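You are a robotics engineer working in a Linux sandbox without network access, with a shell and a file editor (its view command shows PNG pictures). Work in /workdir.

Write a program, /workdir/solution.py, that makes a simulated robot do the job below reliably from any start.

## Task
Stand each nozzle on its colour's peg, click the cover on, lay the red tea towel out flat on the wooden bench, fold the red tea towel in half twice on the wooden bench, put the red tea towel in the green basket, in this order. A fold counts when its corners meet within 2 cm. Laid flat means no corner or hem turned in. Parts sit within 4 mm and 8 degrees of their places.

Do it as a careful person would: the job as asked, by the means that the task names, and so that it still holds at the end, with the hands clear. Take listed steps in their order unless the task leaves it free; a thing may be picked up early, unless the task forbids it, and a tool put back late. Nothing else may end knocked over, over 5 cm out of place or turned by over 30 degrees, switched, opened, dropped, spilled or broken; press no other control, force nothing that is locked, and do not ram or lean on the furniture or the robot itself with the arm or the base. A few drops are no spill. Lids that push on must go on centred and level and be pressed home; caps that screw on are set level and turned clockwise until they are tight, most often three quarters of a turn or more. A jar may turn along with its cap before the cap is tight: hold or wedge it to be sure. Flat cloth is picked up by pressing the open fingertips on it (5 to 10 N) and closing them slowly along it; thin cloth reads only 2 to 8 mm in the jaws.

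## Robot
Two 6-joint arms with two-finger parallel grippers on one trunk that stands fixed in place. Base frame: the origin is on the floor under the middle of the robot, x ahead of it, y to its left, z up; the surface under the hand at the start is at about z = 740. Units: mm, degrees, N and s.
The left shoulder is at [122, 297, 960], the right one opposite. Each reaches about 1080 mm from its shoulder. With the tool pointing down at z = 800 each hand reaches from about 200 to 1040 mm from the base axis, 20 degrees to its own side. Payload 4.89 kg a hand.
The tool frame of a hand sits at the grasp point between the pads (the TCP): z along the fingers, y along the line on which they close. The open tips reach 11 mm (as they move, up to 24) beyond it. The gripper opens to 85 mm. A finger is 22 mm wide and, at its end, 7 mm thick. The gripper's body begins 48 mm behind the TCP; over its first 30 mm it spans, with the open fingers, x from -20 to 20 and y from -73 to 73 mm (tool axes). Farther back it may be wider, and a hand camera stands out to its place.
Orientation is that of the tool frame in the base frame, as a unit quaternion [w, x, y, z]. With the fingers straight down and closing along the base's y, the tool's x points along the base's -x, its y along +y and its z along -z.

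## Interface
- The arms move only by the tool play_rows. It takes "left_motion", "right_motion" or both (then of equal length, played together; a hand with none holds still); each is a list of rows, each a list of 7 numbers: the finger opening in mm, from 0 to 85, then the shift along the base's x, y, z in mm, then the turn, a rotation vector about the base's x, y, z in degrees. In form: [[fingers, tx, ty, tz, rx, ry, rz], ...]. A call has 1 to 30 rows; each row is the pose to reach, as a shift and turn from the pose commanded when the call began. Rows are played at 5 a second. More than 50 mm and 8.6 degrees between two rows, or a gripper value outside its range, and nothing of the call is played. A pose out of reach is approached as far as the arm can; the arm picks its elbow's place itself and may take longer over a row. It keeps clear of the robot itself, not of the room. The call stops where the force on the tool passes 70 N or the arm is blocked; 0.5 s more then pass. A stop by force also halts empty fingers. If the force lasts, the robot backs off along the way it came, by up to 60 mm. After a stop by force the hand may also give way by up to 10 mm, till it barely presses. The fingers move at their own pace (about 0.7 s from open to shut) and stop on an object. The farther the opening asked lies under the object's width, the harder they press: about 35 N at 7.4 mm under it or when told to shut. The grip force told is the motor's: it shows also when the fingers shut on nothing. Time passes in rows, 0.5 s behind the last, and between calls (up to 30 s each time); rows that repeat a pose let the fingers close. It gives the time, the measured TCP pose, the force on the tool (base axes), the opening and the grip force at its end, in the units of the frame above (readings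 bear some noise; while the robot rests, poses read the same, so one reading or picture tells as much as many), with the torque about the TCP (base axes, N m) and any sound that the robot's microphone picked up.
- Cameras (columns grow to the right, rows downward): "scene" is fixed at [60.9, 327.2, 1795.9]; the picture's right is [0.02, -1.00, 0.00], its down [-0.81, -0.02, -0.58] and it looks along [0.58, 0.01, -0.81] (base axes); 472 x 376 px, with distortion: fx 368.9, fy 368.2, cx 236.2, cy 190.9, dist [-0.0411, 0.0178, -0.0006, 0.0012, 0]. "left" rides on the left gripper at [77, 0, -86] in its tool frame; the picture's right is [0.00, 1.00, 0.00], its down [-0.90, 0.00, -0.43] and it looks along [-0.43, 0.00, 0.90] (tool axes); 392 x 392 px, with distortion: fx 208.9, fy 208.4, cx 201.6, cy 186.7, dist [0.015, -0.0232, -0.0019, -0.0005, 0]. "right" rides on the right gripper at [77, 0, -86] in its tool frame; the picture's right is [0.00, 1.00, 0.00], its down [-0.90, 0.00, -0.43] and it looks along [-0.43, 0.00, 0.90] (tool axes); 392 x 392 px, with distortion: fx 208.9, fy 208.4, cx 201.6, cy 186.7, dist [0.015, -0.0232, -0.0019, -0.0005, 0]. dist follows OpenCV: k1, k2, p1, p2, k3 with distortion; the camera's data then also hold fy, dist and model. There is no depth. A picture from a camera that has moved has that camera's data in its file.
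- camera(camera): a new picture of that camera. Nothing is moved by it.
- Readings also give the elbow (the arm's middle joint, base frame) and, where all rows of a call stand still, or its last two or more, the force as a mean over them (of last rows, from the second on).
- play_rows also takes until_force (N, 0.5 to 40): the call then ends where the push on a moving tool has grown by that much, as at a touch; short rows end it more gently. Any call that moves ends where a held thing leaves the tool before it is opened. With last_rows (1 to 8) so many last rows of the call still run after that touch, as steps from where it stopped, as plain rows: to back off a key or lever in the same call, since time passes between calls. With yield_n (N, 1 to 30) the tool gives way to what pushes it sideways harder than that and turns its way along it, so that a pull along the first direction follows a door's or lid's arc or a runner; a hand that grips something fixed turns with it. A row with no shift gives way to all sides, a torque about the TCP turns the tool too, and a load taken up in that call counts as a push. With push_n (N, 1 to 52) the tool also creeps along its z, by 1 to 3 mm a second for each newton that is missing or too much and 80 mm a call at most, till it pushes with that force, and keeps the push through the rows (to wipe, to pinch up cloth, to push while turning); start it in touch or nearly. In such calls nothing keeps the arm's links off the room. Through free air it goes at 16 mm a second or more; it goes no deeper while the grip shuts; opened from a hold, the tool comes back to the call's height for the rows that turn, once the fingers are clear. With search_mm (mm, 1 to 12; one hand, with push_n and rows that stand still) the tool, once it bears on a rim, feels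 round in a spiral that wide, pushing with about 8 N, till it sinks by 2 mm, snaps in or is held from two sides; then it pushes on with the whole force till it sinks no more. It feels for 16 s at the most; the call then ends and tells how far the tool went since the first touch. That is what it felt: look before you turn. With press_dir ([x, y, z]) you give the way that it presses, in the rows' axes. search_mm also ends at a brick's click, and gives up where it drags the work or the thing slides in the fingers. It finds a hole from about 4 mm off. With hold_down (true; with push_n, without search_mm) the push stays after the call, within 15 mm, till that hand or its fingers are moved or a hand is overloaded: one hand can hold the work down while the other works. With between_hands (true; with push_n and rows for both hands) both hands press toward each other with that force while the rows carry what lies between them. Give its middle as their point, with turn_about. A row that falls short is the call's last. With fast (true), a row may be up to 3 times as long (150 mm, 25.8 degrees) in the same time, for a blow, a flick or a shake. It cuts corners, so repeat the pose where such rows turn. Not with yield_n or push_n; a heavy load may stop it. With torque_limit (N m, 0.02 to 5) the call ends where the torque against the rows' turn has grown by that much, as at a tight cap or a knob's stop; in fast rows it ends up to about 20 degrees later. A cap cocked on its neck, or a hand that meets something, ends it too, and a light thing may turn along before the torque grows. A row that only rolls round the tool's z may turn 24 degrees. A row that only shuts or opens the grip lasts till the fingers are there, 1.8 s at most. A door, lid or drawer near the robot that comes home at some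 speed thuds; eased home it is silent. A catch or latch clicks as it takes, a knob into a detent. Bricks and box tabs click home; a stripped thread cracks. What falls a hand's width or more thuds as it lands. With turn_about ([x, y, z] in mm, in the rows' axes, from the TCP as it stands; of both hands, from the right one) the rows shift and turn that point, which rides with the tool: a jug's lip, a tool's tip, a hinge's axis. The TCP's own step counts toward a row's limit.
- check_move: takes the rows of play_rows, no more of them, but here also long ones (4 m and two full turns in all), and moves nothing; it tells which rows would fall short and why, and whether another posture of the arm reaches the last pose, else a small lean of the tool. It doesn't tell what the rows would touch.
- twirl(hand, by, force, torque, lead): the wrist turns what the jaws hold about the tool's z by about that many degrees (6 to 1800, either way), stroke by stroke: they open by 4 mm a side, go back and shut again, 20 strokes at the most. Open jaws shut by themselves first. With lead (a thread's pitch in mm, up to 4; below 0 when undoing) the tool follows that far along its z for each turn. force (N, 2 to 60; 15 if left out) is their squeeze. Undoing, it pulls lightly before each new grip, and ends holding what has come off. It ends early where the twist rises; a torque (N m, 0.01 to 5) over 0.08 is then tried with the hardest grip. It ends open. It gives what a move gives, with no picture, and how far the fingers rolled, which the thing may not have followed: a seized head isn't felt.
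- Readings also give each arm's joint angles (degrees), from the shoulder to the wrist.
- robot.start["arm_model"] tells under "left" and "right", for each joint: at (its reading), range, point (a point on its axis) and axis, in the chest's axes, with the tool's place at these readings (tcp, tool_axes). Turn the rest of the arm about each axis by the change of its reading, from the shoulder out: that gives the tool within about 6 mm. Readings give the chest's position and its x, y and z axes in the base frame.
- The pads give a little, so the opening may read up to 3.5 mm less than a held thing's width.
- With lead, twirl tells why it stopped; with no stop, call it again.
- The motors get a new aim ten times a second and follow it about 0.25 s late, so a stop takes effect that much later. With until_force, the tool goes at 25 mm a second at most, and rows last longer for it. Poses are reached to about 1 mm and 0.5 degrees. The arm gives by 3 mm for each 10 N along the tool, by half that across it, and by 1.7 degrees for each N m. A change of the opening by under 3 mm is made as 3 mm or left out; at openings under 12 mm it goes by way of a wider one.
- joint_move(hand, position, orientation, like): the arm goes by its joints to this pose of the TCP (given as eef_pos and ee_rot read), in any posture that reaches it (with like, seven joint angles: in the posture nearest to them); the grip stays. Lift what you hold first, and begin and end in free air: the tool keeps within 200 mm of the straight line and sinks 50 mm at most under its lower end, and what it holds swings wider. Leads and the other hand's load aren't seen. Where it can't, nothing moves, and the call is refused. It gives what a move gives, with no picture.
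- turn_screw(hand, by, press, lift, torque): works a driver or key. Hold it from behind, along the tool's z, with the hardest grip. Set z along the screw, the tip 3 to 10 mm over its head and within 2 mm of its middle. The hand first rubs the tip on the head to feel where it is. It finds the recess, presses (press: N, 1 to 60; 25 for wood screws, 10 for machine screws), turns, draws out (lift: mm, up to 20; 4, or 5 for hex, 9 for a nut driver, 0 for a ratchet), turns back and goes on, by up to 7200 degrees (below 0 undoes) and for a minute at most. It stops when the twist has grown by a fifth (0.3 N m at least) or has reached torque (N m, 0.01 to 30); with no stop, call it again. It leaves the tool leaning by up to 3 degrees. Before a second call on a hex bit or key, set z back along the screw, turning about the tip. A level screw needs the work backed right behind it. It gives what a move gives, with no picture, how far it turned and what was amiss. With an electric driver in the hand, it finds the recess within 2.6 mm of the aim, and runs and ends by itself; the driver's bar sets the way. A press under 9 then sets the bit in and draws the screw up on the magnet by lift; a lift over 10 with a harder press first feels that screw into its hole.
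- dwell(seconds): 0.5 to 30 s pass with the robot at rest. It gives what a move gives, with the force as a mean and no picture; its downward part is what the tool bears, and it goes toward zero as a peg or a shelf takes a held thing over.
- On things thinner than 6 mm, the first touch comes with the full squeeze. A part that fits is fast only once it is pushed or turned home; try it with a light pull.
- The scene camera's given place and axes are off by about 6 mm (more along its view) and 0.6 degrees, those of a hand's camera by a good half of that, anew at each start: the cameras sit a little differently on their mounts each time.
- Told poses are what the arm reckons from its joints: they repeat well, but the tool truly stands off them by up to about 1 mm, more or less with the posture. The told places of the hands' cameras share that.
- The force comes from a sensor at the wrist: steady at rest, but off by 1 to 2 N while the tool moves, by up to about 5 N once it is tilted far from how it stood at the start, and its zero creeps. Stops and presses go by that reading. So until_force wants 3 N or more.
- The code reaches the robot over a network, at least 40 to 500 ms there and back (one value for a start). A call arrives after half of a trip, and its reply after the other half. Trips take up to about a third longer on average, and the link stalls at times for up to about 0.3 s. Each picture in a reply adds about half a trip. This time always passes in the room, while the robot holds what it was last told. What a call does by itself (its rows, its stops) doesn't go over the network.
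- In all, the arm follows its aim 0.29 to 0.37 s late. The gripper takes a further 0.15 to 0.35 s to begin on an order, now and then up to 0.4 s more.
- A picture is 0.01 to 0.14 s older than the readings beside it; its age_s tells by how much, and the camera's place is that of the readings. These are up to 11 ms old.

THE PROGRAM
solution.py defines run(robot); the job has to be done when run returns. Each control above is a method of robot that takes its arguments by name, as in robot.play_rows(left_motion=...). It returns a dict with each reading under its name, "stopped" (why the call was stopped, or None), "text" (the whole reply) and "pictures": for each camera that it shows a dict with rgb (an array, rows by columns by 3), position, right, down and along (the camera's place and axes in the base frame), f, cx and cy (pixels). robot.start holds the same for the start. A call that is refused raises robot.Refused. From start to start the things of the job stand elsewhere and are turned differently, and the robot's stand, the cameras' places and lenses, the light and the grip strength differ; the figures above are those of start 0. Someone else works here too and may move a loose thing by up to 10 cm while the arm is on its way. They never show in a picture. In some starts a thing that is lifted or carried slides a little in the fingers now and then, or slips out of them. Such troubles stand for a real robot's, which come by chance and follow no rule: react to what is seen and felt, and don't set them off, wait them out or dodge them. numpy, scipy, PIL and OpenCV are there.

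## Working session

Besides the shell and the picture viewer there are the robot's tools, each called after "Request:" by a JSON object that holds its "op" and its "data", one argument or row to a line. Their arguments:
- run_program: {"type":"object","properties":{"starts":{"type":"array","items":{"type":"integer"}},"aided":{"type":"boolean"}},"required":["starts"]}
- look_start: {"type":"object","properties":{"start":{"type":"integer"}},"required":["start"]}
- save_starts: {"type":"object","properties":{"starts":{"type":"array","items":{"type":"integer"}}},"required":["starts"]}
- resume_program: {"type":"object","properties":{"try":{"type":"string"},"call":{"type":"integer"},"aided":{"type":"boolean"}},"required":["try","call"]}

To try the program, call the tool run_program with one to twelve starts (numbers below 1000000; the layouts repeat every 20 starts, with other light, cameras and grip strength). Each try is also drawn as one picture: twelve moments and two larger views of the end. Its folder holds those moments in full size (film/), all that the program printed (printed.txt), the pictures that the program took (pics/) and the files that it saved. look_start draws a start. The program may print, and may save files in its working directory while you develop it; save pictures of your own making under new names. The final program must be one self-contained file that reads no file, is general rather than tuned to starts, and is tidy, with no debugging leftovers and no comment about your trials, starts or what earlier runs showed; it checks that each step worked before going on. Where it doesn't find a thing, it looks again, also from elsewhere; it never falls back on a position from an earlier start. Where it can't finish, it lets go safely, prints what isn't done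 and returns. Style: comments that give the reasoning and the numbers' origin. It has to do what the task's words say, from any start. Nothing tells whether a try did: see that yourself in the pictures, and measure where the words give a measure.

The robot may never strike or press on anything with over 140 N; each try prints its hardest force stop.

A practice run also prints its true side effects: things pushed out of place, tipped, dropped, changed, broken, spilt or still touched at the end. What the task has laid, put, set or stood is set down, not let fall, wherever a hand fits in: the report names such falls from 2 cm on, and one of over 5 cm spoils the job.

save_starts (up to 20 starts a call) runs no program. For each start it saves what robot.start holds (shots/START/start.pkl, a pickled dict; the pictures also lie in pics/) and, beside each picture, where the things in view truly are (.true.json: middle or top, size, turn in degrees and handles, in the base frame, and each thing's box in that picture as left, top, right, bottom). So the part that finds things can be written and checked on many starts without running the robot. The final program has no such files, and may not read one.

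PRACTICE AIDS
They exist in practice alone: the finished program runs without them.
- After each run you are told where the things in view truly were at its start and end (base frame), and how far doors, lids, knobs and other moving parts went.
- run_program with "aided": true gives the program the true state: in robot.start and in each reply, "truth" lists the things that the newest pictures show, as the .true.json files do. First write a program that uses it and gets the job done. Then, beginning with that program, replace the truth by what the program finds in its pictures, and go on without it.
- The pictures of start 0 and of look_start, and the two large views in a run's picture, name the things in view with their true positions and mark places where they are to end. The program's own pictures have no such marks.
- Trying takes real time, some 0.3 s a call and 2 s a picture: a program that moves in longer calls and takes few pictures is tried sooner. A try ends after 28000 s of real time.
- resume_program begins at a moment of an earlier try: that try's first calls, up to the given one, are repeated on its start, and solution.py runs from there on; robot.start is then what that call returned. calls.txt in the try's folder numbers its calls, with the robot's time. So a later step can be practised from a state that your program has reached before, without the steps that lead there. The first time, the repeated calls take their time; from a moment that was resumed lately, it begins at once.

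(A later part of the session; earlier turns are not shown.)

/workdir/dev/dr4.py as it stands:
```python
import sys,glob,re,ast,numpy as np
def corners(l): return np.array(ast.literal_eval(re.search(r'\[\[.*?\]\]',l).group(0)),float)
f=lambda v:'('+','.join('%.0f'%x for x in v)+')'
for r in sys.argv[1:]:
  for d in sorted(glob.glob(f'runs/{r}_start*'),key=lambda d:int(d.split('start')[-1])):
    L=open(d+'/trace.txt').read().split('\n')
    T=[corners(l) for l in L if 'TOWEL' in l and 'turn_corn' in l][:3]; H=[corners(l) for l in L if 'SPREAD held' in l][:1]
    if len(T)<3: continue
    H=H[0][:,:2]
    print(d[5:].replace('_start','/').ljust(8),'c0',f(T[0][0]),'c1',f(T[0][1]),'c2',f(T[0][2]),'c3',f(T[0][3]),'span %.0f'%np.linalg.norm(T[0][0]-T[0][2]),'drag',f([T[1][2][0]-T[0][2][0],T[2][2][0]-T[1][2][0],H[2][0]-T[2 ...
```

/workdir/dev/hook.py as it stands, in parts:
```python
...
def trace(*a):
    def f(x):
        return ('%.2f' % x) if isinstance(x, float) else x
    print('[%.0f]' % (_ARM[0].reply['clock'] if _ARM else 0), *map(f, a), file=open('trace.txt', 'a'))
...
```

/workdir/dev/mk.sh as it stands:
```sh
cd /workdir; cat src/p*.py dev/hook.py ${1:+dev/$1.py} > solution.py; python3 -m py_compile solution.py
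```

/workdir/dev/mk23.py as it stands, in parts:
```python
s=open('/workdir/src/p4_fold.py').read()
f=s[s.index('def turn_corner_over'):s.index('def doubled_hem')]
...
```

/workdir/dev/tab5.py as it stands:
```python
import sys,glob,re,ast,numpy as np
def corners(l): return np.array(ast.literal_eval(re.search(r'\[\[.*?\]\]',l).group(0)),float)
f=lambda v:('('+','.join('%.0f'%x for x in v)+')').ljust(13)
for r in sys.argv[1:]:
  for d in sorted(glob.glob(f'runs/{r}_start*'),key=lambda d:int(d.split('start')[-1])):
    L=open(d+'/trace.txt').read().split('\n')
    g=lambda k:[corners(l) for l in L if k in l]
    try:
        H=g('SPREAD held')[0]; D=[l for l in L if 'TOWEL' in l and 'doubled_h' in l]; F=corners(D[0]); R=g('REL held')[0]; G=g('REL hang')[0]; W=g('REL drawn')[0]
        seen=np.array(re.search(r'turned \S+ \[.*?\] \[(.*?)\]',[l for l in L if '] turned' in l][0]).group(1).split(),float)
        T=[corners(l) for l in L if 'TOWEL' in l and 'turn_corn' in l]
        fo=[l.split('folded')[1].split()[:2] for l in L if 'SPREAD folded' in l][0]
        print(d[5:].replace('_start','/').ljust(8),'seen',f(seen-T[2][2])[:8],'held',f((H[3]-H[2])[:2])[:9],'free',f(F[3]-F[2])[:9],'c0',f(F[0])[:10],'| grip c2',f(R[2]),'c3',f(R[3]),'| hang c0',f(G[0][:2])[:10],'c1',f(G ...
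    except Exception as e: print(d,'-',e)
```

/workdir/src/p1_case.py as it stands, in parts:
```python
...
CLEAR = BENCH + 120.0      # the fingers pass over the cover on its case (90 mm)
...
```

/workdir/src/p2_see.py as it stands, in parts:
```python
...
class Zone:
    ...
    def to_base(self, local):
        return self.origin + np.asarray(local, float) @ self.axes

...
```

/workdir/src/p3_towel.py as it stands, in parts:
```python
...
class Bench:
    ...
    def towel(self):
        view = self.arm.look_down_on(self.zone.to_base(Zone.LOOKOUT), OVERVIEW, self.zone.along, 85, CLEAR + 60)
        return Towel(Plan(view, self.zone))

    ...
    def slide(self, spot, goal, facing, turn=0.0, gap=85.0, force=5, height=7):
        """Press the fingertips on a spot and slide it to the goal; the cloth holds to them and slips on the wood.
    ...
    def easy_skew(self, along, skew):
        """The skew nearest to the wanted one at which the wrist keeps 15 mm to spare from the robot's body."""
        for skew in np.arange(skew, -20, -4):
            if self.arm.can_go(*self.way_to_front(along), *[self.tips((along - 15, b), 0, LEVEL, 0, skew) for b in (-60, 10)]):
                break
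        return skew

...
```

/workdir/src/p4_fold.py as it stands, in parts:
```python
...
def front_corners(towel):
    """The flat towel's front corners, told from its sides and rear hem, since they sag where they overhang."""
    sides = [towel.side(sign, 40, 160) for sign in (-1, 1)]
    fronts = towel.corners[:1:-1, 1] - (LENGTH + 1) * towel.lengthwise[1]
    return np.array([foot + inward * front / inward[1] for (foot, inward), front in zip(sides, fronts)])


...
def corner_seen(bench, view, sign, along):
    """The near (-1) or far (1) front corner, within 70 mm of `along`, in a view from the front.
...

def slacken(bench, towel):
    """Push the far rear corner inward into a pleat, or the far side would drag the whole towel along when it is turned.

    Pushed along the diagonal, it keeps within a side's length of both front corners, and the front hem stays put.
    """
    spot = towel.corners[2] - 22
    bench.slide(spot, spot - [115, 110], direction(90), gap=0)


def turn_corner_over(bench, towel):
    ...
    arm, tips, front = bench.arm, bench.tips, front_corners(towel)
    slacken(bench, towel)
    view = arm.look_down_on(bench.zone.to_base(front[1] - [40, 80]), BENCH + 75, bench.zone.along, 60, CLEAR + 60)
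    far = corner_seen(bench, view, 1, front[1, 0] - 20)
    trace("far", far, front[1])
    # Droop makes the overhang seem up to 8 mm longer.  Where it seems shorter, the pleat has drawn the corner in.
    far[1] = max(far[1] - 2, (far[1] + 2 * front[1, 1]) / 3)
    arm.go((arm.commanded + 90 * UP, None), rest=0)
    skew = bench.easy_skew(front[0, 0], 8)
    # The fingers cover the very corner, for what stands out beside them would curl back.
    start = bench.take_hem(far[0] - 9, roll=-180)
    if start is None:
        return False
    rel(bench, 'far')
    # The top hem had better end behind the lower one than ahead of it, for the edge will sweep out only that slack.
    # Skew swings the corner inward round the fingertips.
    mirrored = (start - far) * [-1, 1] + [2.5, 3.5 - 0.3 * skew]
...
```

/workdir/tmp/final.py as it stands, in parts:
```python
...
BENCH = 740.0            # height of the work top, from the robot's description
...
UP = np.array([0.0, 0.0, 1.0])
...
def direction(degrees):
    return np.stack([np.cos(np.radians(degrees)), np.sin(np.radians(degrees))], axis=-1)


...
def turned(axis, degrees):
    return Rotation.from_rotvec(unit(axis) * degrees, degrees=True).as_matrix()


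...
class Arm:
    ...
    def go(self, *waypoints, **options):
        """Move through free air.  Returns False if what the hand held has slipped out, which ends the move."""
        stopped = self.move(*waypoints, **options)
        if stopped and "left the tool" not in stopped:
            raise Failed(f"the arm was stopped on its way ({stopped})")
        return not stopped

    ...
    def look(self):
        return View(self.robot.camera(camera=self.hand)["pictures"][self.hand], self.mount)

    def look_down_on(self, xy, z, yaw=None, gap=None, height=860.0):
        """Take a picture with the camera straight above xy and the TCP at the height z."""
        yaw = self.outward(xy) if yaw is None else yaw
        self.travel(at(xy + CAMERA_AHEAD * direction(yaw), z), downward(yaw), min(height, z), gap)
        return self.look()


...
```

```bash
cd /workdir; python3 dev/dr4.py 151; python3 dev/tab5.py 151
```

```text
151/78   c0 (56,308) c1 (-101,417) c2 (-149,-9) c3 (143,-15) span 378 drag (-17,-4,0) c0 (24,-4) c1 (-3,-3)
151/89   c0 (52,312) c1 (-106,418) c2 (-146,-8) c3 (147,-6) span 376 drag (-8,-16,-1) c0 (21,-9) c1 (0,-3)
151/90   c0 (60,310) c1 (-101,420) c2 (-155,-6) c3 (139,-10) span 382 drag (-7,-5,0) c0 (51,-16) c1 (-1,-2)
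151/91   c0 (73,312) c1 (-79,418) c2 (-131,-6) c3 (161,-8) span 378 drag (-23,-11,-9) c0 (31,-23) c1 (-4,-5)
151/93   c0 (53,314) c1 (-98,419) c2 (-147,-7) c3 (144,-13) span 378 drag (-11,-8,-5) c0 (21,-9) c1 (0,-2)
151/94   c0 (71,321) c1 (-101,419) c2 (-152,-8) c3 (139,-14) span 397 drag (-7,0,0) c0 (32,-20) c1 (9,-5)
151/96   c0 (52,326) c1 (-103,419) c2 (-144,-10) c3 (149,-2) span 389 drag (-7,-2,0) c0 (22,-1) c1 (-1,0)
151/97   c0 (64,303) c1 (-92,417) c2 (-147,-8) c3 (148,-12) span 376 drag (-7,-8,-4) c0 (30,-2) c1 (-2,-2)
151/98   c0 (96,306) c1 (-81,420) c2 (-116,-12) c3 (180,2) span 382 drag (-36,-4,0) c0 (-32,7) c1 (-36,3)
151/99   c0 (53,307) c1 (-101,417) c2 (-144,-9) c3 (149,-6) span 372 drag (-19,-9,-3) c0 (22,-8) c1 (-2,-3)
151/101  c0 (61,317) c1 (-101,417) c2 (-147,-10) c3 (147,-14) span 388 drag (-3,-5,0) c0 (12,-5) c1 (-2,0)
151/111  c0 (51,314) c1 (-112,415) c2 (-151,-13) c3 (139,-13) span 384 drag (-10,-10,-5) c0 (17,-13) c1 (-1,-3)
151/78   seen (1,-2)   held (-4,3)    free (5,0)     c0 (80,304)   | grip c2 (-50,-7,-5)   c3 (-46,-3,9)    | hang c0 (-33,3)    c1 (-40,2)    | drawn d (4,-5)     9 14
151/89   seen (0,-5)   held (-11,-2)  free (0,-7)    c0 (73,303)   | grip c2 (-47,-4,-3)   c3 (-49,-7,9)    | hang c0 (-48,26)   c1 (-26,22)   | drawn d (-2,0)     5 10
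151/90   seen (4,-3)   held (-1,7)    free (4,3)     c0 (111,294)  | grip c2 (-51,-7,-5)   c3 (-50,0,5)     | hang c0 (-37,6)    c1 (-40,5)    | drawn d (3,-3)     7 14
151/91   seen (0,-9)   held (1,-2)    free (7,-4)    c0 (104,289)  | grip c2 (-46,0,-7)    c3 (-43,2,10)    | hang c0 (-35,4)    c1 (-50,11)   | drawn d (8,0)      9 13
151/93   seen (0,-2)   held (-2,3)    free (6,-1)    c0 (75,306)   | grip c2 (-46,0,9)     c3 (-36,1,21)    | hang c0 (-50,5)    c1 (-47,3)    | drawn d (3,-4)     6 15
151/94   seen (2,0)    held (-3,5)    free (3,-2)    c0 (103,301)  | grip c2 (-49,-7,-4)   c3 (-50,-1,10)   | hang c0 (-50,32)   c1 (-45,25)   | drawn d (3,-5)     9 13
151/96   seen (0,-2)   held (6,14)    free (23,-6)   c0 (74,326)   | grip c2 (-48,-9,-3)   c3 (-31,-3,26)   | hang c0 (-43,10)   c1 (-34,9)    | drawn d (-27,19)   34 34
151/97   seen (2,-5)   held (0,0)     free (5,-3)    c0 (94,301)   | grip c2 (-50,-4,-4)   c3 (-45,3,14)    | hang c0 (-43,30)   c1 (-40,24)   | drawn d (3,-2)     9 12
151/98   seen (5,1)    held (162,-24) free (3,3)     c0 (67,317)   | grip c2 (-50,0,6)     c3 (-45,3,17)    | hang c0 (-53,14)   c1 (-28,10)   | drawn d (0,0)      3 11
151/99   seen (1,-2)   held (-4,4)    free (-1,4)    c0 (75,299)   | grip c2 (-46,-8,-8)   c3 (-49,-2,5)    | hang c0 (-36,7)    c1 (-51,10)   | drawn d (13,-7)    15 19
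151/101  seen (4,2)    held (-2,7)    free (8,0)     c0 (73,313)   | grip c2 (-50,-11,-4)  c3 (-48,-2,13)   | hang c0 (-28,-8)   c1 (-40,-8)   | drawn d (0,-1)     4 14
151/111  seen (0,-3)   held (-3,3)    free (6,-2)    c0 (69,302)   | grip c2 (-49,-7,-5)   c3 (-46,-2,8)    | hang c0 (-20,-6)   c1 (-43,6)    | drawn d (5,-4)     7 14
```

```bash
cd /workdir && python3 - <<'EOF'
s=open('src/p4_fold.py').read()
a=s.index("def slacken"); b=s.index("    skew = bench.easy_skew(front[0, 0], 8)")
s=s[:a]+'''def slacken(bench, towel, front):
    """Push the far rear corner into a pleat, or the far side would drag the whole towel along when it is turned.

    Pushed along the diagonal, it comes within a side's length of both front corners.  Returns the far one of these,
    which is slid out over the edge again if the pleat has drawn it in.
    """
    arm, spot = bench.arm, towel.corners[2] - 22
    bench.slide(spot, spot - [105, 115], direction(90), gap=0)
    for count in range(3):
        view = arm.look_down_on(bench.zone.to_base(front - [40, 80]), BENCH + 75, bench.zone.along, 60, CLEAR + 60)
        far = corner_seen(bench, view, 1, front[0] - 20)
        trace("far", far, front)
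        arm.go((arm.commanded + 90 * UP, None), rest=0)
        if far[1] < -11 or count == 2:
            break
        bench.slide([far[0] - 45, 45], [far[0] - 45, 26 - far[1]], direction(90), gap=50)
    # Droop makes the overhang seem up to 8 mm longer than it is, so a long one is weighed against the earlier look.
    return np.array([far[0], max(far[1] - 2, (far[1] + 2 * front[1]) / 3)])


def turn_corner_over(bench, towel):
    """Take the far front corner and turn it over, like a page, onto the near one.  Returns whether it lies there."""
    arm, tips, front = bench.arm, bench.tips, front_corners(towel)
    far = slacken(bench, towel, front[1])
'''+s[b:]
open('src/p4_fold.py','w').write(s)
h=open('dev/hook.py').read()
EOF
sed -i "s/if 'TOWEL' in l and 'turn_corn' in l\]\[:3\]/if 'TOWEL' in l and 'slacken' in l][-1:]+[corners(l) for l in L if 'TOWEL' in l and 'turn_corn' in l][:2]/" dev/dr4.py
sed -i "s/seen-T\[2\]\[2\]/seen-T[1][2]/" dev/tab5.py
sh dev/mk.sh t7
```

```text
(no output)
```

Request:
{"op": "run_program", "data": {
  "starts": [96,98,120,122,123,124,125,126,127,128,129,131],
  "aided": true
}}

```text
start 96: the program ran to its end; ended at 443 s after 180 calls; force stops 0; side effects: none; picture: runs/152_start96/film.png
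truly, at the start (base frame, mm): red piping nozzle middle [548.0, 268.0, 766.0], turned -135.0 degrees; orange piping nozzle middle [438.0, 293.0, 766.0], turned -135.0 degrees; yellow piping nozzle middle [615.0, 201.0, 766.0], turned -135.0 degrees; green piping nozzle middle [481.0, 335.0, 766.0], turned -135.0 degrees; blue piping nozzle middle [573.0, 158.0, 766.0], turned -135.0 degrees; purple piping nozzle middle [506.0, 226.0, 766.0], turned -135.0 degrees; case cover middle [575.0, 405.0, 784.0], turned -135.0 degrees; red tea towel middle [812.0, 530.0, 759.0], its own corners [[909.0, 532.0, 741.0], [893.0, 458.0, 741.0], [693.0, 573.0, 741.0], [820.0, 677.0, 741.0]], 26% lying open; wooden bench top [960.0, 397.0, 740.0], turned -135.0 degrees; towel basket top [1008.0, 721.0, 744.0], turned -119.0 degrees; nozzle tray middle [582.0, 302.0, 746.0], turned -135.0 degrees; nozzle case middle [685.0, 295.0, 765.0], turned -135.0 degrees; nozzle leaflet middle [919.0, 23.0, 873.0], turned -136.0 degrees
truly, at the end (base frame, mm): red piping nozzle middle [548.0, 268.0, 766.0], turned -135.0 degrees; orange piping nozzle middle [438.0, 293.0, 766.0], turned -135.0 degrees; yellow piping nozzle middle [615.0, 201.0, 766.0], turned -135.0 degrees; green piping nozzle middle [481.0, 335.0, 766.0], turned -135.0 degrees; blue piping nozzle middle [573.0, 158.0, 766.0], turned -135.0 degrees; purple piping nozzle middle [506.0, 226.0, 766.0], turned -135.0 degrees; case cover middle [575.0, 405.0, 784.0], turned -135.0 degrees; red tea towel middle [991.0, 720.0, 752.0], its own corners [[872.0, 696.0, 745.0], [876.0, 693.0, 747.0], [869.0, 695.0, 749.0], [874.0, 693.0, 756.0]], 24% lying open; wooden bench top [960.0, 397.0, 740.0], turned -135.0 degrees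; towel basket top [1013.0, 724.0, 744.0], turned -119.0 degrees; green basket middle [1013.0, 724.0, 760.0], turned -119.0 degrees

start 98: the program ran to its end; ended at 377 s after 192 calls; force stops 0; side effects: none; picture: runs/152_start98/film.png
truly, at the start (base frame, mm): red piping nozzle middle [477.0, 197.0, 766.0], turned -135.0 degrees; orange piping nozzle middle [368.0, 222.0, 766.0], turned -135.0 degrees; yellow piping nozzle middle [544.0, 130.0, 766.0], turned -135.0 degrees; green piping nozzle middle [410.0, 264.0, 766.0], turned -135.0 degrees; blue piping nozzle middle [502.0, 88.0, 766.0], turned -135.0 degrees; purple piping nozzle middle [435.0, 155.0, 766.0], turned -135.0 degrees; case cover middle [504.0, 334.0, 784.0], turned -135.0 degrees; red tea towel middle [741.0, 460.0, 759.0], its own corners [[838.0, 461.0, 741.0], [822.0, 387.0, 741.0], [622.0, 502.0, 741.0], [749.0, 606.0, 741.0]], 26% lying open; wooden bench top [890.0, 327.0, 740.0], turned -135.0 degrees; towel basket top [974.0, 676.0, 744.0], turned -159.0 degrees; nozzle tray middle [511.0, 231.0, 746.0], turned -135.0 degrees; nozzle case middle [614.0, 224.0, 765.0], turned -135.0 degrees; nozzle leaflet middle [891.0, -49.0, 873.0], turned -139.0 degrees
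truly, at the end (base frame, mm): red piping nozzle middle [477.0, 197.0, 766.0], turned -135.0 degrees; orange piping nozzle middle [368.0, 222.0, 766.0], turned -135.0 degrees; yellow piping nozzle middle [544.0, 130.0, 766.0], turned -135.0 degrees; green piping nozzle middle [410.0, 264.0, 766.0], turned -135.0 degrees; blue piping nozzle middle [502.0, 88.0, 766.0], turned -135.0 degrees; purple piping nozzle middle [435.0, 155.0, 766.0], turned -135.0 degrees; case cover middle [504.0, 334.0, 784.0], turned -135.0 degrees; red tea towel middle [971.0, 698.0, 753.0], its own corners [[867.0, 759.0, 746.0], [865.0, 753.0, 747.0], [862.0, 756.0, 748.0], [865.0, 754.0, 757.0]], 24% lying open; wooden bench top [890.0, 327.0, 740.0], turned -135.0 degrees; towel basket top [986.0, 686.0, 744.0], turned -159.0 degrees
truly, parts that move: door lever turns from 0 (shut) to 40 (open) degrees: -0 at the start, -0 to -0 on the way, -0 at the end

start 120: the program ran to its end; ended at 394 s after 182 calls; force stops 0; side effects: none; picture: runs/152_start120/film.png
truly, at the start (base frame, mm): red piping nozzle middle [477.0, 197.0, 766.0], turned -135.0 degrees; orange piping nozzle middle [368.0, 222.0, 766.0], turned -135.0 degrees; yellow piping nozzle middle [544.0, 130.0, 766.0], turned -135.0 degrees; green piping nozzle middle [410.0, 264.0, 766.0], turned -135.0 degrees; blue piping nozzle middle [502.0, 88.0, 766.0], turned -135.0 degrees; purple piping nozzle middle [435.0, 155.0, 766.0], turned -135.0 degrees; case cover middle [504.0, 334.0, 784.0], turned -135.0 degrees; red tea towel middle [741.0, 460.0, 759.0], its own corners [[838.0, 461.0, 741.0], [822.0, 387.0, 741.0], [622.0, 502.0, 741.0], [749.0, 606.0, 741.0]], 26%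 lying open; wooden bench top [890.0, 327.0, 740.0], turned -135.0 degrees; towel basket top [979.0, 673.0, 744.0], turned -162.0 degrees; nozzle leaflet middle [830.0, -63.0, 873.0], turned -139.0 degrees; nozzle case middle [614.0, 224.0, 765.0], turned -135.0 degrees; nozzle tray middle [511.0, 231.0, 746.0], turned -135.0 degrees
truly, at the end (base frame, mm): red piping nozzle middle [477.0, 197.0, 766.0], turned -135.0 degrees; orange piping nozzle middle [368.0, 222.0, 766.0], turned -135.0 degrees; yellow piping nozzle middle [544.0, 130.0, 766.0], turned -135.0 degrees; green piping nozzle middle [410.0, 264.0, 766.0], turned -135.0 degrees; blue piping nozzle middle [502.0, 88.0, 766.0], turned -135.0 degrees; purple piping nozzle middle [435.0, 155.0, 766.0], turned -135.0 degrees; case cover middle [504.0, 334.0, 784.0], turned -135.0 degrees; red tea towel middle [983.0, 702.0, 751.0], its own corners [[875.0, 762.0, 745.0], [876.0, 757.0, 746.0], [874.0, 762.0, 749.0], [878.0, 757.0, 757.0]], 25% lying open; wooden bench top [890.0, 327.0, 740.0], turned -135.0 degrees; towel basket top [993.0, 685.0, 744.0], turned -162.0 degrees
truly, parts that move: door lever turns from 0 (shut) to 40 (open) degrees: -0 at the start, -0 to -0 on the way, -0 at the end

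start 122: the program ran to its end; ended at 350 s after 167 calls; force stops 0; side effects: none; picture: runs/152_start122/film.png
truly, at the start (base frame, mm): red piping nozzle middle [477.0, 339.0, 766.0], turned -135.0 degrees; orange piping nozzle middle [368.0, 363.0, 766.0], turned -135.0 degrees; yellow piping nozzle middle [544.0, 272.0, 766.0], turned -135.0 degrees; green piping nozzle middle [410.0, 406.0, 766.0], turned -135.0 degrees; blue piping nozzle middle [502.0, 229.0, 766.0], turned -135.0 degrees; purple piping nozzle middle [435.0, 296.0, 766.0], turned -135.0 degrees; case cover middle [504.0, 476.0, 784.0], turned -135.0 degrees; red tea towel middle [741.0, 601.0, 759.0], its own corners [[838.0, 602.0, 741.0], [822.0, 529.0, 741.0], [622.0, 643.0, 741.0], [749.0, 747.0, 741.0]], 26% lying open; wooden bench top [890.0, 468.0, 740.0], turned -135.0 degrees; towel basket top [915.0, 792.0, 744.0], turned -145.0 degrees; nozzle tray middle [511.0, 373.0, 746.0], turned -135.0 degrees; nozzle case middle [614.0, 366.0, 765.0], turned -135.0 degrees; nozzle leaflet middle [868.0, 74.0, 873.0], turned -138.0 degrees
truly, at the end (base frame, mm): red piping nozzle middle [477.0, 339.0, 766.0], turned -135.0 degrees; orange piping nozzle middle [368.0, 363.0, 766.0], turned -135.0 degrees; yellow piping nozzle middle [544.0, 272.0, 766.0], turned -135.0 degrees; green piping nozzle middle [410.0, 406.0, 766.0], turned -135.0 degrees; blue piping nozzle middle [502.0, 229.0, 766.0], turned -135.0 degrees; purple piping nozzle middle [435.0, 296.0, 766.0], turned -135.0 degrees; case cover middle [504.0, 476.0, 784.0], turned -135.0 degrees; red tea towel middle [902.0, 805.0, 748.0], its own corners [[783.0, 845.0, 745.0], [783.0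, 841.0, 746.0], [783.0, 847.0, 749.0], [791.0, 844.0, 759.0]], 26% lying open; wooden bench top [890.0, 468.0, 740.0], turned -135.0 degrees; towel basket top [919.0, 796.0, 744.0], turned -145.0 degrees; green basket middle [919.0, 796.0, 760.0], turned -145.0 degrees

start 123: the program ran to its end; ended at 430 s after 191 calls; force stops 0; side effects: none; picture: runs/152_start123/film.png
truly, at the start (base frame, mm): red piping nozzle middle [477.0, 197.0, 766.0], turned -135.0 degrees; orange piping nozzle middle [368.0, 222.0, 766.0], turned -135.0 degrees; yellow piping nozzle middle [544.0, 130.0, 766.0], turned -135.0 degrees; green piping nozzle middle [410.0, 264.0, 766.0], turned -135.0 degrees; blue piping nozzle middle [502.0, 88.0, 766.0], turned -135.0 degrees; purple piping nozzle middle [435.0, 155.0, 766.0], turned -135.0 degrees; case cover middle [504.0, 334.0, 784.0], turned -135.0 degrees; red tea towel middle [741.0, 460.0, 759.0], its own corners [[838.0, 461.0, 741.0], [822.0, 387.0, 741.0], [622.0, 502.0, 741.0], [749.0, 606.0, 741.0]], 26% lying open; wooden bench top [890.0, 327.0, 740.0], turned -135.0 degrees; towel basket top [1032.0, 706.0, 744.0], turned -139.0 degrees; nozzle leaflet middle [855.0, -64.0, 873.0], turned -138.0 degrees; nozzle case middle [614.0, 224.0, 765.0], turned -135.0 degrees; nozzle tray middle [511.0, 231.0, 746.0], turned -135.0 degrees
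truly, at the end (base frame, mm): red piping nozzle middle [477.0, 197.0, 766.0], turned -135.0 degrees; orange piping nozzle middle [368.0, 222.0, 766.0], turned -135.0 degrees; yellow piping nozzle middle [544.0, 130.0, 766.0], turned -135.0 degrees; green piping nozzle middle [410.0, 264.0, 766.0], turned -135.0 degrees; blue piping nozzle middle [502.0, 88.0, 766.0], turned -135.0 degrees; purple piping nozzle middle [435.0, 155.0, 766.0], turned -135.0 degrees; case cover middle [504.0, 334.0, 784.0], turned -135.0 degrees; red tea towel middle [1003.0, 701.0, 752.0], its own corners [[881.0, 717.0, 745.0], [881.0, 711.0, 746.0], [878.0, 719.0, 749.0], [886.0, 719.0, 756.0]], 25% lying open; wooden bench top [890.0, 327.0, 740.0], turned -135.0 degrees; towel basket top [1018.0, 693.0, 744.0], turned -139.0 degrees

start 124: the program ran to its end; ended at 430 s after 198 calls; force stops 0; side effects: none; picture: runs/152_start124/film.png
truly, at the start (base frame, mm): red piping nozzle middle [477.0, 197.0, 766.0], turned -135.0 degrees; orange piping nozzle middle [368.0, 222.0, 766.0], turned -135.0 degrees; yellow piping nozzle middle [544.0, 130.0, 766.0], turned -135.0 degrees; green piping nozzle middle [410.0, 264.0, 766.0], turned -135.0 degrees; blue piping nozzle middle [502.0, 88.0, 766.0], turned -135.0 degrees; purple piping nozzle middle [435.0, 155.0, 766.0], turned -135.0 degrees; case cover middle [504.0, 334.0, 784.0], turned -135.0 degrees; red tea towel middle [741.0, 460.0, 759.0], its own corners [[838.0, 461.0, 741.0], [822.0, 387.0, 741.0], [622.0, 502.0, 741.0], [749.0, 606.0, 741.0]], 26% lying open; wooden bench top [890.0, 327.0, 740.0], turned -135.0 degrees; towel basket top [1017.0, 717.0, 744.0], turned -127.0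 degrees; nozzle tray middle [511.0, 231.0, 746.0], turned -135.0 degrees; nozzle leaflet middle [805.0, -74.0, 873.0], turned -140.0 degrees; nozzle case middle [614.0, 224.0, 765.0], turned -135.0 degrees
truly, at the end (base frame, mm): red piping nozzle middle [477.0, 197.0, 766.0], turned -135.0 degrees; orange piping nozzle middle [368.0, 222.0, 766.0], turned -135.0 degrees; yellow piping nozzle middle [544.0, 130.0, 766.0], turned -135.0 degrees; green piping nozzle middle [410.0, 264.0, 766.0], turned -135.0 degrees; blue piping nozzle middle [502.0, 88.0, 766.0], turned -135.0 degrees; purple piping nozzle middle [435.0, 155.0, 766.0], turned -135.0 degrees; case cover middle [504.0, 334.0, 784.0], turned -135.0 degrees; red tea towel middle [1001.0, 715.0, 750.0], its own corners [[878.0, 709.0, 745.0], [880.0, 705.0, 746.0], [877.0, 715.0, 748.0], [884.0, 713.0, 755.0]], 25% lying open; wooden bench top [890.0, 327.0, 740.0], turned -135.0 degrees; towel basket top [1017.0, 717.0, 744.0], turned -127.0 degrees

start 125: the program ran to its end; ended at 445 s after 244 calls; force stops 0; side effects: none; picture: runs/152_start125/film.png
truly, at the start (base frame, mm): red piping nozzle middle [513.0, 91.0, 766.0], turned -135.0 degrees; orange piping nozzle middle [403.0, 116.0, 766.0], turned -135.0 degrees; yellow piping nozzle middle [580.0, 24.0, 766.0], turned -135.0 degrees; green piping nozzle middle [445.0, 158.0, 766.0], turned -135.0 degrees; blue piping nozzle middle [537.0, -18.0, 766.0], turned -135.0 degrees; purple piping nozzle middle [470.0, 49.0, 766.0], turned -135.0 degrees; case cover middle [540.0, 228.0, 784.0], turned -135.0 degrees; red tea towel middle [777.0, 354.0, 759.0], its own corners [[874.0, 355.0, 741.0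], [857.0, 281.0, 741.0], [657.0, 396.0, 741.0], [785.0, 500.0, 741.0]], 26% lying open; wooden bench top [925.0, 221.0, 740.0], turned -135.0 degrees; towel basket top [989.0, 544.0, 744.0], turned -133.0 degrees; nozzle leaflet middle [896.0, -212.0, 873.0], turned -135.0 degrees; nozzle tray middle [547.0, 125.0, 746.0], turned -135.0 degrees; nozzle case middle [650.0, 118.0, 765.0], turned -135.0 degrees
truly, at the end (base frame, mm): red piping nozzle middle [513.0, 91.0, 766.0], turned -135.0 degrees; orange piping nozzle middle [403.0, 116.0, 766.0], turned -135.0 degrees; yellow piping nozzle middle [580.0, 24.0, 766.0], turned -135.0 degrees; green piping nozzle middle [445.0, 158.0, 766.0], turned -135.0 degrees; blue piping nozzle middle [537.0, -18.0, 766.0], turned -135.0 degrees; purple piping nozzle middle [470.0, 49.0, 766.0], turned -135.0 degrees; case cover middle [540.0, 228.0, 784.0], turned -135.0 degrees; red tea towel middle [950.0, 556.0, 749.0], its own corners [[827.0, 576.0, 745.0], [827.0, 570.0, 746.0], [826.0, 583.0, 752.0], [833.0, 580.0, 759.0]], 25% lying open; wooden bench top [925.0, 221.0, 740.0], turned -135.0 degrees; towel basket top [961.0, 548.0, 744.0], turned -140.0 degrees; green basket middle [961.0, 548.0, 760.0], turned -140.0 degrees

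start 126: the program ran to its end; ended at 363 s after 185 calls; force stops 0; side effects: none; picture: runs/152_start126/film.png
truly, at the start (base frame, mm): red piping nozzle middle [477.0, 197.0, 766.0], turned -135.0 degrees; orange piping nozzle middle [368.0, 222.0, 766.0], turned -135.0 degrees; yellow piping nozzle middle [544.0, 130.0, 766.0], turned -135.0 degrees; green piping nozzle middle [410.0, 264.0, 766.0], turned -135.0 degrees; blue piping nozzle middle [502.0, 88.0, 766.0], turned -135.0 degrees; purple piping nozzle middle [435.0, 155.0, 766.0], turned -135.0 degrees; case cover middle [504.0, 334.0, 784.0], turned -135.0 degrees; red tea towel middle [741.0, 460.0, 759.0], its own corners [[838.0, 461.0, 741.0], [822.0, 387.0, 741.0], [622.0, 502.0, 741.0], [749.0, 606.0, 741.0]], 26% lying open; wooden bench top [890.0, 327.0, 740.0], turned -135.0 degrees; towel basket top [938.0, 671.0, 744.0], turned -139.0 degrees; nozzle case middle [614.0, 224.0, 765.0], turned -135.0 degrees; nozzle leaflet middle [866.0, -12.0, 873.0], turned -133.0 degrees; nozzle tray middle [511.0, 231.0, 746.0], turned -135.0 degrees
truly, at the end (base frame, mm): red piping nozzle middle [477.0, 197.0, 766.0], turned -135.0 degrees; orange piping nozzle middle [368.0, 222.0, 766.0], turned -135.0 degrees; yellow piping nozzle middle [544.0, 130.0, 766.0], turned -135.0 degrees; green piping nozzle middle [410.0, 264.0, 766.0], turned -135.0 degrees; blue piping nozzle middle [502.0, 88.0, 766.0], turned -135.0 degrees; purple piping nozzle middle [435.0, 155.0, 766.0], turned -135.0 degrees; case cover middle [504.0, 334.0, 784.0], turned -135.0 degrees; red tea towel middle [927.0, 683.0, 753.0], its own corners [[807.0, 701.0, 746.0], [809.0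, 696.0, 747.0], [807.0, 702.0, 750.0], [812.0, 699.0, 757.0]], 23% lying open; wooden bench top [890.0, 327.0, 740.0], turned -135.0 degrees; towel basket top [942.0, 675.0, 744.0], turned -139.0 degrees; green basket middle [942.0, 675.0, 760.0], turned -139.0 degrees

start 127: the program ran to its end; ended at 400 s after 199 calls; force stops 0; side effects: none; picture: runs/152_start127/film.png
truly, at the start (base frame, mm): red piping nozzle middle [477.0, 197.0, 766.0], turned -135.0 degrees; orange piping nozzle middle [368.0, 222.0, 766.0], turned -135.0 degrees; yellow piping nozzle middle [544.0, 130.0, 766.0], turned -135.0 degrees; green piping nozzle middle [410.0, 264.0, 766.0], turned -135.0 degrees; blue piping nozzle middle [502.0, 88.0, 766.0], turned -135.0 degrees; purple piping nozzle middle [435.0, 155.0, 766.0], turned -135.0 degrees; case cover middle [504.0, 334.0, 784.0], turned -135.0 degrees; red tea towel middle [741.0, 460.0, 759.0], its own corners [[838.0, 461.0, 741.0], [822.0, 387.0, 741.0], [622.0, 502.0, 741.0], [749.0, 606.0, 741.0]], 26% lying open; wooden bench top [890.0, 327.0, 740.0], turned -135.0 degrees; towel basket top [1022.0, 699.0, 744.0], turned -125.0 degrees; nozzle leaflet middle [813.0, -76.0, 873.0], turned -140.0 degrees; nozzle tray middle [511.0, 231.0, 746.0], turned -135.0 degrees; nozzle case middle [614.0, 224.0, 765.0], turned -135.0 degrees
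truly, at the end (base frame, mm): red piping nozzle middle [477.0, 197.0, 766.0], turned -135.0 degrees; orange piping nozzle middle [368.0, 222.0, 766.0], turned -135.0 degrees; yellow piping nozzle middle [544.0, 130.0, 766.0], turned -135.0 degrees; green piping nozzle middle [410.0, 264.0, 766.0], turned -135.0 degrees; blue piping nozzle middle [502.0, 88.0, 766.0], turned -135.0 degrees; purple piping nozzle middle [435.0, 155.0, 766.0], turned -135.0 degrees; case cover middle [504.0, 334.0, 784.0], turned -135.0 degrees; red tea towel middle [999.0, 693.0, 754.0], its own corners [[876.0, 687.0, 747.0], [882.0, 682.0, 747.0], [876.0, 688.0, 751.0], [881.0, 690.0, 756.0]], 22% lying open; wooden bench top [890.0, 327.0, 740.0], turned -135.0 degrees; towel basket top [1022.0, 699.0, 744.0], turned -125.0 degrees

start 128: the program ran to its end; ended at 364 s after 180 calls; force stops 0; side effects: none; picture: runs/152_start128/film.png
truly, at the start (base frame, mm): red piping nozzle middle [477.0, 197.0, 766.0], turned -135.0 degrees; orange piping nozzle middle [368.0, 222.0, 766.0], turned -135.0 degrees; yellow piping nozzle middle [544.0, 130.0, 766.0], turned -135.0 degrees; green piping nozzle middle [410.0, 264.0, 766.0], turned -135.0 degrees; blue piping nozzle middle [502.0, 88.0, 766.0], turned -135.0 degrees; purple piping nozzle middle [435.0, 155.0, 766.0], turned -135.0 degrees; case cover middle [504.0, 334.0, 784.0], turned -135.0 degrees; red tea towel middle [741.0, 460.0, 759.0], its own corners [[838.0, 461.0, 741.0], [822.0, 387.0, 741.0], [622.0, 502.0, 741.0], [749.0, 606.0, 741.0]], 26% lying open; wooden bench top [890.0, 327.0, 740.0], turned -135.0 degrees; towel basket top [940.0, 684.0, 744.0], turned -127.0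 degrees; nozzle case middle [614.0, 224.0, 765.0], turned -135.0 degrees; nozzle leaflet middle [889.0, -61.0, 873.0], turned -137.0 degrees; nozzle tray middle [511.0, 231.0, 746.0], turned -135.0 degrees
truly, at the end (base frame, mm): red piping nozzle middle [477.0, 197.0, 766.0], turned -135.0 degrees; orange piping nozzle middle [368.0, 222.0, 766.0], turned -135.0 degrees; yellow piping nozzle middle [544.0, 130.0, 766.0], turned -135.0 degrees; green piping nozzle middle [410.0, 264.0, 766.0], turned -135.0 degrees; blue piping nozzle middle [502.0, 88.0, 766.0], turned -135.0 degrees; purple piping nozzle middle [435.0, 155.0, 766.0], turned -135.0 degrees; case cover middle [504.0, 334.0, 784.0], turned -135.0 degrees; red tea towel middle [920.0, 686.0, 751.0], its own corners [[794.0, 671.0, 745.0], [799.0, 671.0, 747.0], [797.0, 677.0, 748.0], [803.0, 676.0, 755.0]], 25% lying open; wooden bench top [890.0, 327.0, 740.0], turned -135.0 degrees; towel basket top [940.0, 684.0, 744.0], turned -127.0 degrees; green basket middle [940.0, 684.0, 760.0], turned -127.0 degrees

start 129: the program ran to its end; ended at 468 s after 226 calls; force stops 0; side effects: none; picture: runs/152_start129/film.png
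truly, at the start (base frame, mm): red piping nozzle middle [477.0, 197.0, 766.0], turned -135.0 degrees; orange piping nozzle middle [368.0, 222.0, 766.0], turned -135.0 degrees; yellow piping nozzle middle [544.0, 130.0, 766.0], turned -135.0 degrees; green piping nozzle middle [410.0, 264.0, 766.0], turned -135.0 degrees; blue piping nozzle middle [502.0, 88.0, 766.0], turned -135.0 degrees; purple piping nozzle middle [435.0, 155.0, 766.0], turned -135.0 degrees; case cover middle [504.0, 334.0, 784.0], turned -135.0 degrees; red tea towel middle [741.0, 460.0, 759.0], its own corners [[838.0, 461.0, 741.0], [822.0, 387.0, 741.0], [622.0, 502.0, 741.0], [749.0, 606.0, 741.0]], 26% lying open; wooden bench top [890.0, 327.0, 740.0], turned -135.0 degrees; towel basket top [987.0, 697.0, 744.0], turned -111.0 degrees; nozzle leaflet middle [840.0, -81.0, 873.0], turned -138.0 degrees; nozzle tray middle [511.0, 231.0, 746.0], turned -135.0 degrees; nozzle case middle [614.0, 224.0, 765.0], turned -135.0 degrees
truly, at the end (base frame, mm): red piping nozzle middle [477.0, 197.0, 766.0], turned -135.0 degrees; orange piping nozzle middle [368.0, 222.0, 766.0], turned -135.0 degrees; yellow piping nozzle middle [544.0, 130.0, 766.0], turned -135.0 degrees; green piping nozzle middle [410.0, 264.0, 766.0], turned -135.0 degrees; blue piping nozzle middle [502.0, 88.0, 766.0], turned -135.0 degrees; purple piping nozzle middle [435.0, 155.0, 766.0], turned -135.0 degrees; case cover middle [504.0, 334.0, 784.0], turned -135.0 degrees; red tea towel middle [974.0, 692.0, 751.0], its own corners [[853.0, 659.0, 745.0], [856.0, 652.0, 745.0], [853.0, 653.0, 752.0], [861.0, 653.0, 757.0]], 25% lying open; wooden bench top [890.0, 327.0, 740.0], turned -135.0 degrees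; towel basket top [987.0, 697.0, 744.0], turned -111.0 degrees

start 131: the program ran to its end; ended at 426 s after 180 calls; force stops 0; side effects: none; picture: runs/152_start131/film.png
truly, at the start (base frame, mm): red piping nozzle middle [583.0, 233.0, 766.0], turned -135.0 degrees; orange piping nozzle middle [474.0, 257.0, 766.0], turned -135.0 degrees; yellow piping nozzle middle [651.0, 165.0, 766.0], turned -135.0 degrees; green piping nozzle middle [516.0, 300.0, 766.0], turned -135.0 degrees; blue piping nozzle middle [608.0, 123.0, 766.0], turned -135.0 degrees; purple piping nozzle middle [541.0, 190.0, 766.0], turned -135.0 degrees; case cover middle [610.0, 370.0, 784.0], turned -135.0 degrees; red tea towel middle [846.0, 495.0, 759.0], its own corners [[944.0, 497.0, 741.0], [928.0, 422.0, 741.0], [731.0, 543.0, 741.0], [847.0, 643.0, 741.0]], 26% lying open; wooden bench top [996.0, 362.0, 740.0], turned -135.0 degrees; towel basket top [1039.0, 665.0, 744.0], turned -111.0 degrees; nozzle tray middle [617.0, 267.0, 746.0], turned -135.0 degrees; nozzle case middle [721.0, 260.0, 765.0], turned -135.0 degrees
truly, at the end (base frame, mm): red piping nozzle middle [583.0, 233.0, 766.0], turned -135.0 degrees; orange piping nozzle middle [474.0, 257.0, 766.0], turned -135.0 degrees; yellow piping nozzle middle [651.0, 165.0, 766.0], turned -135.0 degrees; green piping nozzle middle [516.0, 300.0, 766.0], turned -135.0 degrees; blue piping nozzle middle [608.0, 123.0, 766.0], turned -135.0 degrees; purple piping nozzle middle [541.0, 190.0, 766.0], turned -135.0 degrees; case cover middle [610.0, 370.0, 784.0], turned -135.0 degrees; red tea towel middle [1024.0, 661.0, 750.0], its own corners [[901.0, 630.0, 745.0], [901.0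, 626.0, 746.0], [903.0, 626.0, 748.0], [912.0, 627.0, 760.0]], 25% lying open; wooden bench top [996.0, 362.0, 740.0], turned -135.0 degrees; towel basket top [1040.0, 664.0, 744.0], turned -111.0 degrees; green basket middle [1040.0, 664.0, 760.0], turned -111.0 degrees
```

```bash
cd /workdir; python3 dev/dr4.py 152; python3 dev/tab5.py 152; grep -c '\] far ' runs/152_*/trace.txt | tr '\n' ' '
```

```text
152/96   c0 (53,317) c1 (-99,418) c2 (-157,-10) c3 (138,-15) span 389 drag (-3,-11,-6) c0 (49,-29) c1 (-4,-2)
152/98   c0 (71,302) c1 (-102,419) c2 (-155,-10) c3 (138,-14) span 385 drag (-5,-6,-2) c0 (42,-13) c1 (-2,-2)
152/120  c0 (80,291) c1 (-95,419) c2 (-151,-6) c3 (141,-14) span 376 drag (-4,-5,-1) c0 (49,-39) c1 (-2,1)
152/122  c0 (65,309) c1 (-107,418) c2 (-148,-13) c3 (140,-17) span 386 drag (-4,-7,-4) c0 (10,-4) c1 (2,-3)
152/123  c0 (65,307) c1 (-102,420) c2 (-146,-9) c3 (150,-10) span 380 drag (-16,-8,-6) c0 (26,-7) c1 (-1,-5)
152/124  c0 (79,295) c1 (-98,421) c2 (-152,-6) c3 (140,-12) span 379 drag (-6,-7,-2) c0 (52,-16) c1 (0,-2)
152/125  c0 (80,317) c1 (-89,417) c2 (-143,-13) c3 (152,-18) span 398 drag (-7,-16,-33) c0 (37,-72) c1 (1,-16)
152/126  c0 (68,310) c1 (-92,419) c2 (-152,-4) c3 (139,-15) span 383 drag (-4,-7,0) c0 (36,-13) c1 (0,-1)
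152/127  c0 (78,329) c1 (-96,415) c2 (-148,-13) c3 (145,-12) span 410 drag (-4,0,0) c0 (75,-55) c1 (0,-1)
152/128  c0 (82,303) c1 (-93,419) c2 (-146,-7) c3 (145,-14) span 385 drag (-6,-9,-3) c0 (56,-28) c1 (-1,-3)
152/129  c0 (85,304) c1 (-84,417) c2 (-135,-12) c3 (160,-15) span 385 drag (-8,-12,-12) c0 (22,-15) c1 (1,-4)
152/131  c0 (63,307) c1 (-102,416) c2 (-157,-7) c3 (131,-20) span 383 drag (-11,-12,-10) c0 (45,-43) c1 (-2,-5)
152/96   seen (1,-3)   held (-3,3)    free (3,0)     c0 (102,288)  | grip c2 (-48,-7,-5)   c3 (-48,-2,5)    | hang c0 (-35,7)    c1 (-37,2)    | drawn d (0,-5)     9 11
152/98   seen (2,-2)   held (-2,2)    free (3,1)     c0 (113,289)  | grip c2 (-49,-7,-4)   c3 (-42,1,19)    | hang c0 (-41,25)   c1 (-39,19)   | drawn d (1,-2)     6 12
152/120  seen (2,-1)   held (-2,6)    free (3,5)     c0 (148,267)  | grip c2 (-49,-7,-5)   c3 (-49,1,3)     | hang c0 (-38,0)    c1 (-44,-1)   | drawn d (0,-3)     6 14
152/122  seen (1,-1)   held (-2,2)    free (6,-2)    c0 (75,305)   | grip c2 (-50,-8,-4)   c3 (-42,-1,15)   | hang c0 (-44,-13)  c1 (-46,-13)  | drawn d (5,-3)     7 14
152/123  seen (0,-5)   held (-1,2)    free (6,-1)    c0 (91,300)   | grip c2 (-50,-6,-5)   c3 (-44,1,11)    | hang c0 (-32,-27)  c1 (-49,-24)  | drawn d (6,-2)     10 11
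152/124  seen (1,-1)   held (-5,7)    free (0,5)     c0 (131,279)  | grip c2 (-48,-6,-4)   c3 (-49,1,3)     | hang c0 (-36,7)    c1 (-43,13)   | drawn d (3,-4)     10 10
152/125  seen (-14,-4) held (6,-3)    free (3,-1)    c0 (117,245)  | grip c2 (-46,-1,-3)   c3 (-44,5,2)     | hang c0 (-36,-4)   c1 (-47,-4)   | drawn d (3,-4)     13 18
152/126  seen (4,0)    held (-2,5)    free (3,4)     c0 (104,297)  | grip c2 (-48,-7,-4)   c3 (-47,0,5)     | hang c0 (-42,13)   c1 (-40,9)    | drawn d (2,-3)     7 13
152/127  seen (-1,-5)  held (-5,2)    free (11,-7)   c0 (153,274)  | grip c2 (-49,-7,1)    c3 (-44,-4,14)   | hang c0 (-47,33)   c1 (-37,28)   | drawn d (0,-3)     9 11
152/128  seen (0,-4)   held (-5,3)    free (0,1)     c0 (138,275)  | grip c2 (-48,-6,-5)   c3 (-49,-1,5)    | hang c0 (-43,6)    c1 (-40,4)    | drawn d (-2,-3)    7 12
152/129  seen (1,0)    held (1,6)     free (5,4)     c0 (107,289)  | grip c2 (-50,-7,-2)   c3 (-47,-1,5)    | hang c0 (-43,12)   c1 (-50,13)   | drawn d (8,-5)     12 14
152/131  seen (3,-7)   held (1,-5)    free (4,-4)    c0 (108,264)  | grip c2 (-49,2,-7)    c3 (-45,7,13)    | hang c0 (-39,2)    c1 (-45,0)    | drawn d (3,-2)     5 17
runs/152_start120/trace.txt:1 runs/152_start122/trace.txt:2 runs/152_start123/trace.txt:1 runs/152_start124/trace.txt:1 runs/152_start125/trace.txt:2 runs/152_start126/trace.txt:1 runs/152_start127/trace.txt:2 runs/152_start128/trace.txt:1 runs/152_start129/trace.txt:1 runs/152_start131/trace.txt:2 runs/152_start96/trace.txt:2 runs/152_start98/trace.txt:2 
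```

```bash
cd /workdir && cp -r src old/v152 && python3 dev/final.py && wc solution.py && cat dev/final.py
```

```text
long lines [] 1601 lines
 1600 10691 80943 solution.py
"build the final solution.py: src without the practice-only statements; report unused names"
import ast,glob,re,sys
src=''.join(open(f).read() for f in sorted(glob.glob('/workdir/src/p*.py')))
DBG={'trace','rel','snap','spread_now','scene_shot','true_now','spread_later'}
lines=src.split('\n'); drop=set(); tree=ast.parse(src); keep=set()
for n in ast.walk(tree):
    if isinstance(n,ast.Expr) and isinstance(n.value,ast.Call) and getattr(n.value.func,'id','') in DBG: drop|=set(range(n.lineno-1,n.end_lineno))
    elif isinstance(n,ast.stmt): keep.add(n.lineno-1)
assert not drop&keep,[lines[i] for i in drop&keep]
out='\n'.join(l for i,l in enumerate(lines) if i not in drop); tree=ast.parse(out)
assert not re.search(r'\bP\b[.\[]|truth|true_',out)
names=[n for n in ast.walk(tree)]; loads={n.id for n in names if isinstance(n,ast.Name) and isinstance(n.ctx,ast.Load)}|{n.attr for n in names if isinstance(n,ast.Attribute) and isinstance(n.ctx,ast.Load)}
for n in names:
    if isinstance(n,(ast.FunctionDef,ast.ClassDef)) and n.name not in loads|{'run','__init__'}: print('unused def',n.name)
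    if isinstance(n,ast.Attribute) and isinstance(n.ctx,ast.Store) and n.attr not in loads: print('unused attr',n.attr)
    if isinstance(n,ast.Name) and isinstance(n.ctx,ast.Store) and n.id not in loads|{'_'}: print('unused name',n.id)
    if isinstance(n,ast.FunctionDef):
        l={m.id for m in ast.walk(n) if isinstance(m,ast.Name) and isinstance(m.ctx,ast.Load)}
        for m in ast.walk(n):
            k=m.id if isinstance(m,ast.Name) and isinstance(m.ctx,ast.Store) else m.arg if isinstance(m,ast.arg) else None
            if k and k not in l|{'_','self'}: print('unused local',n.name,k)
print('long lines',[i+1 for i,l in enumerate(out.split('\n')) if len(l)>130], len(out.split('\n')),'lines')
open(sys.argv[1] if len(sys.argv)>1 else '/workdir/solution.py','w').write(out)
```

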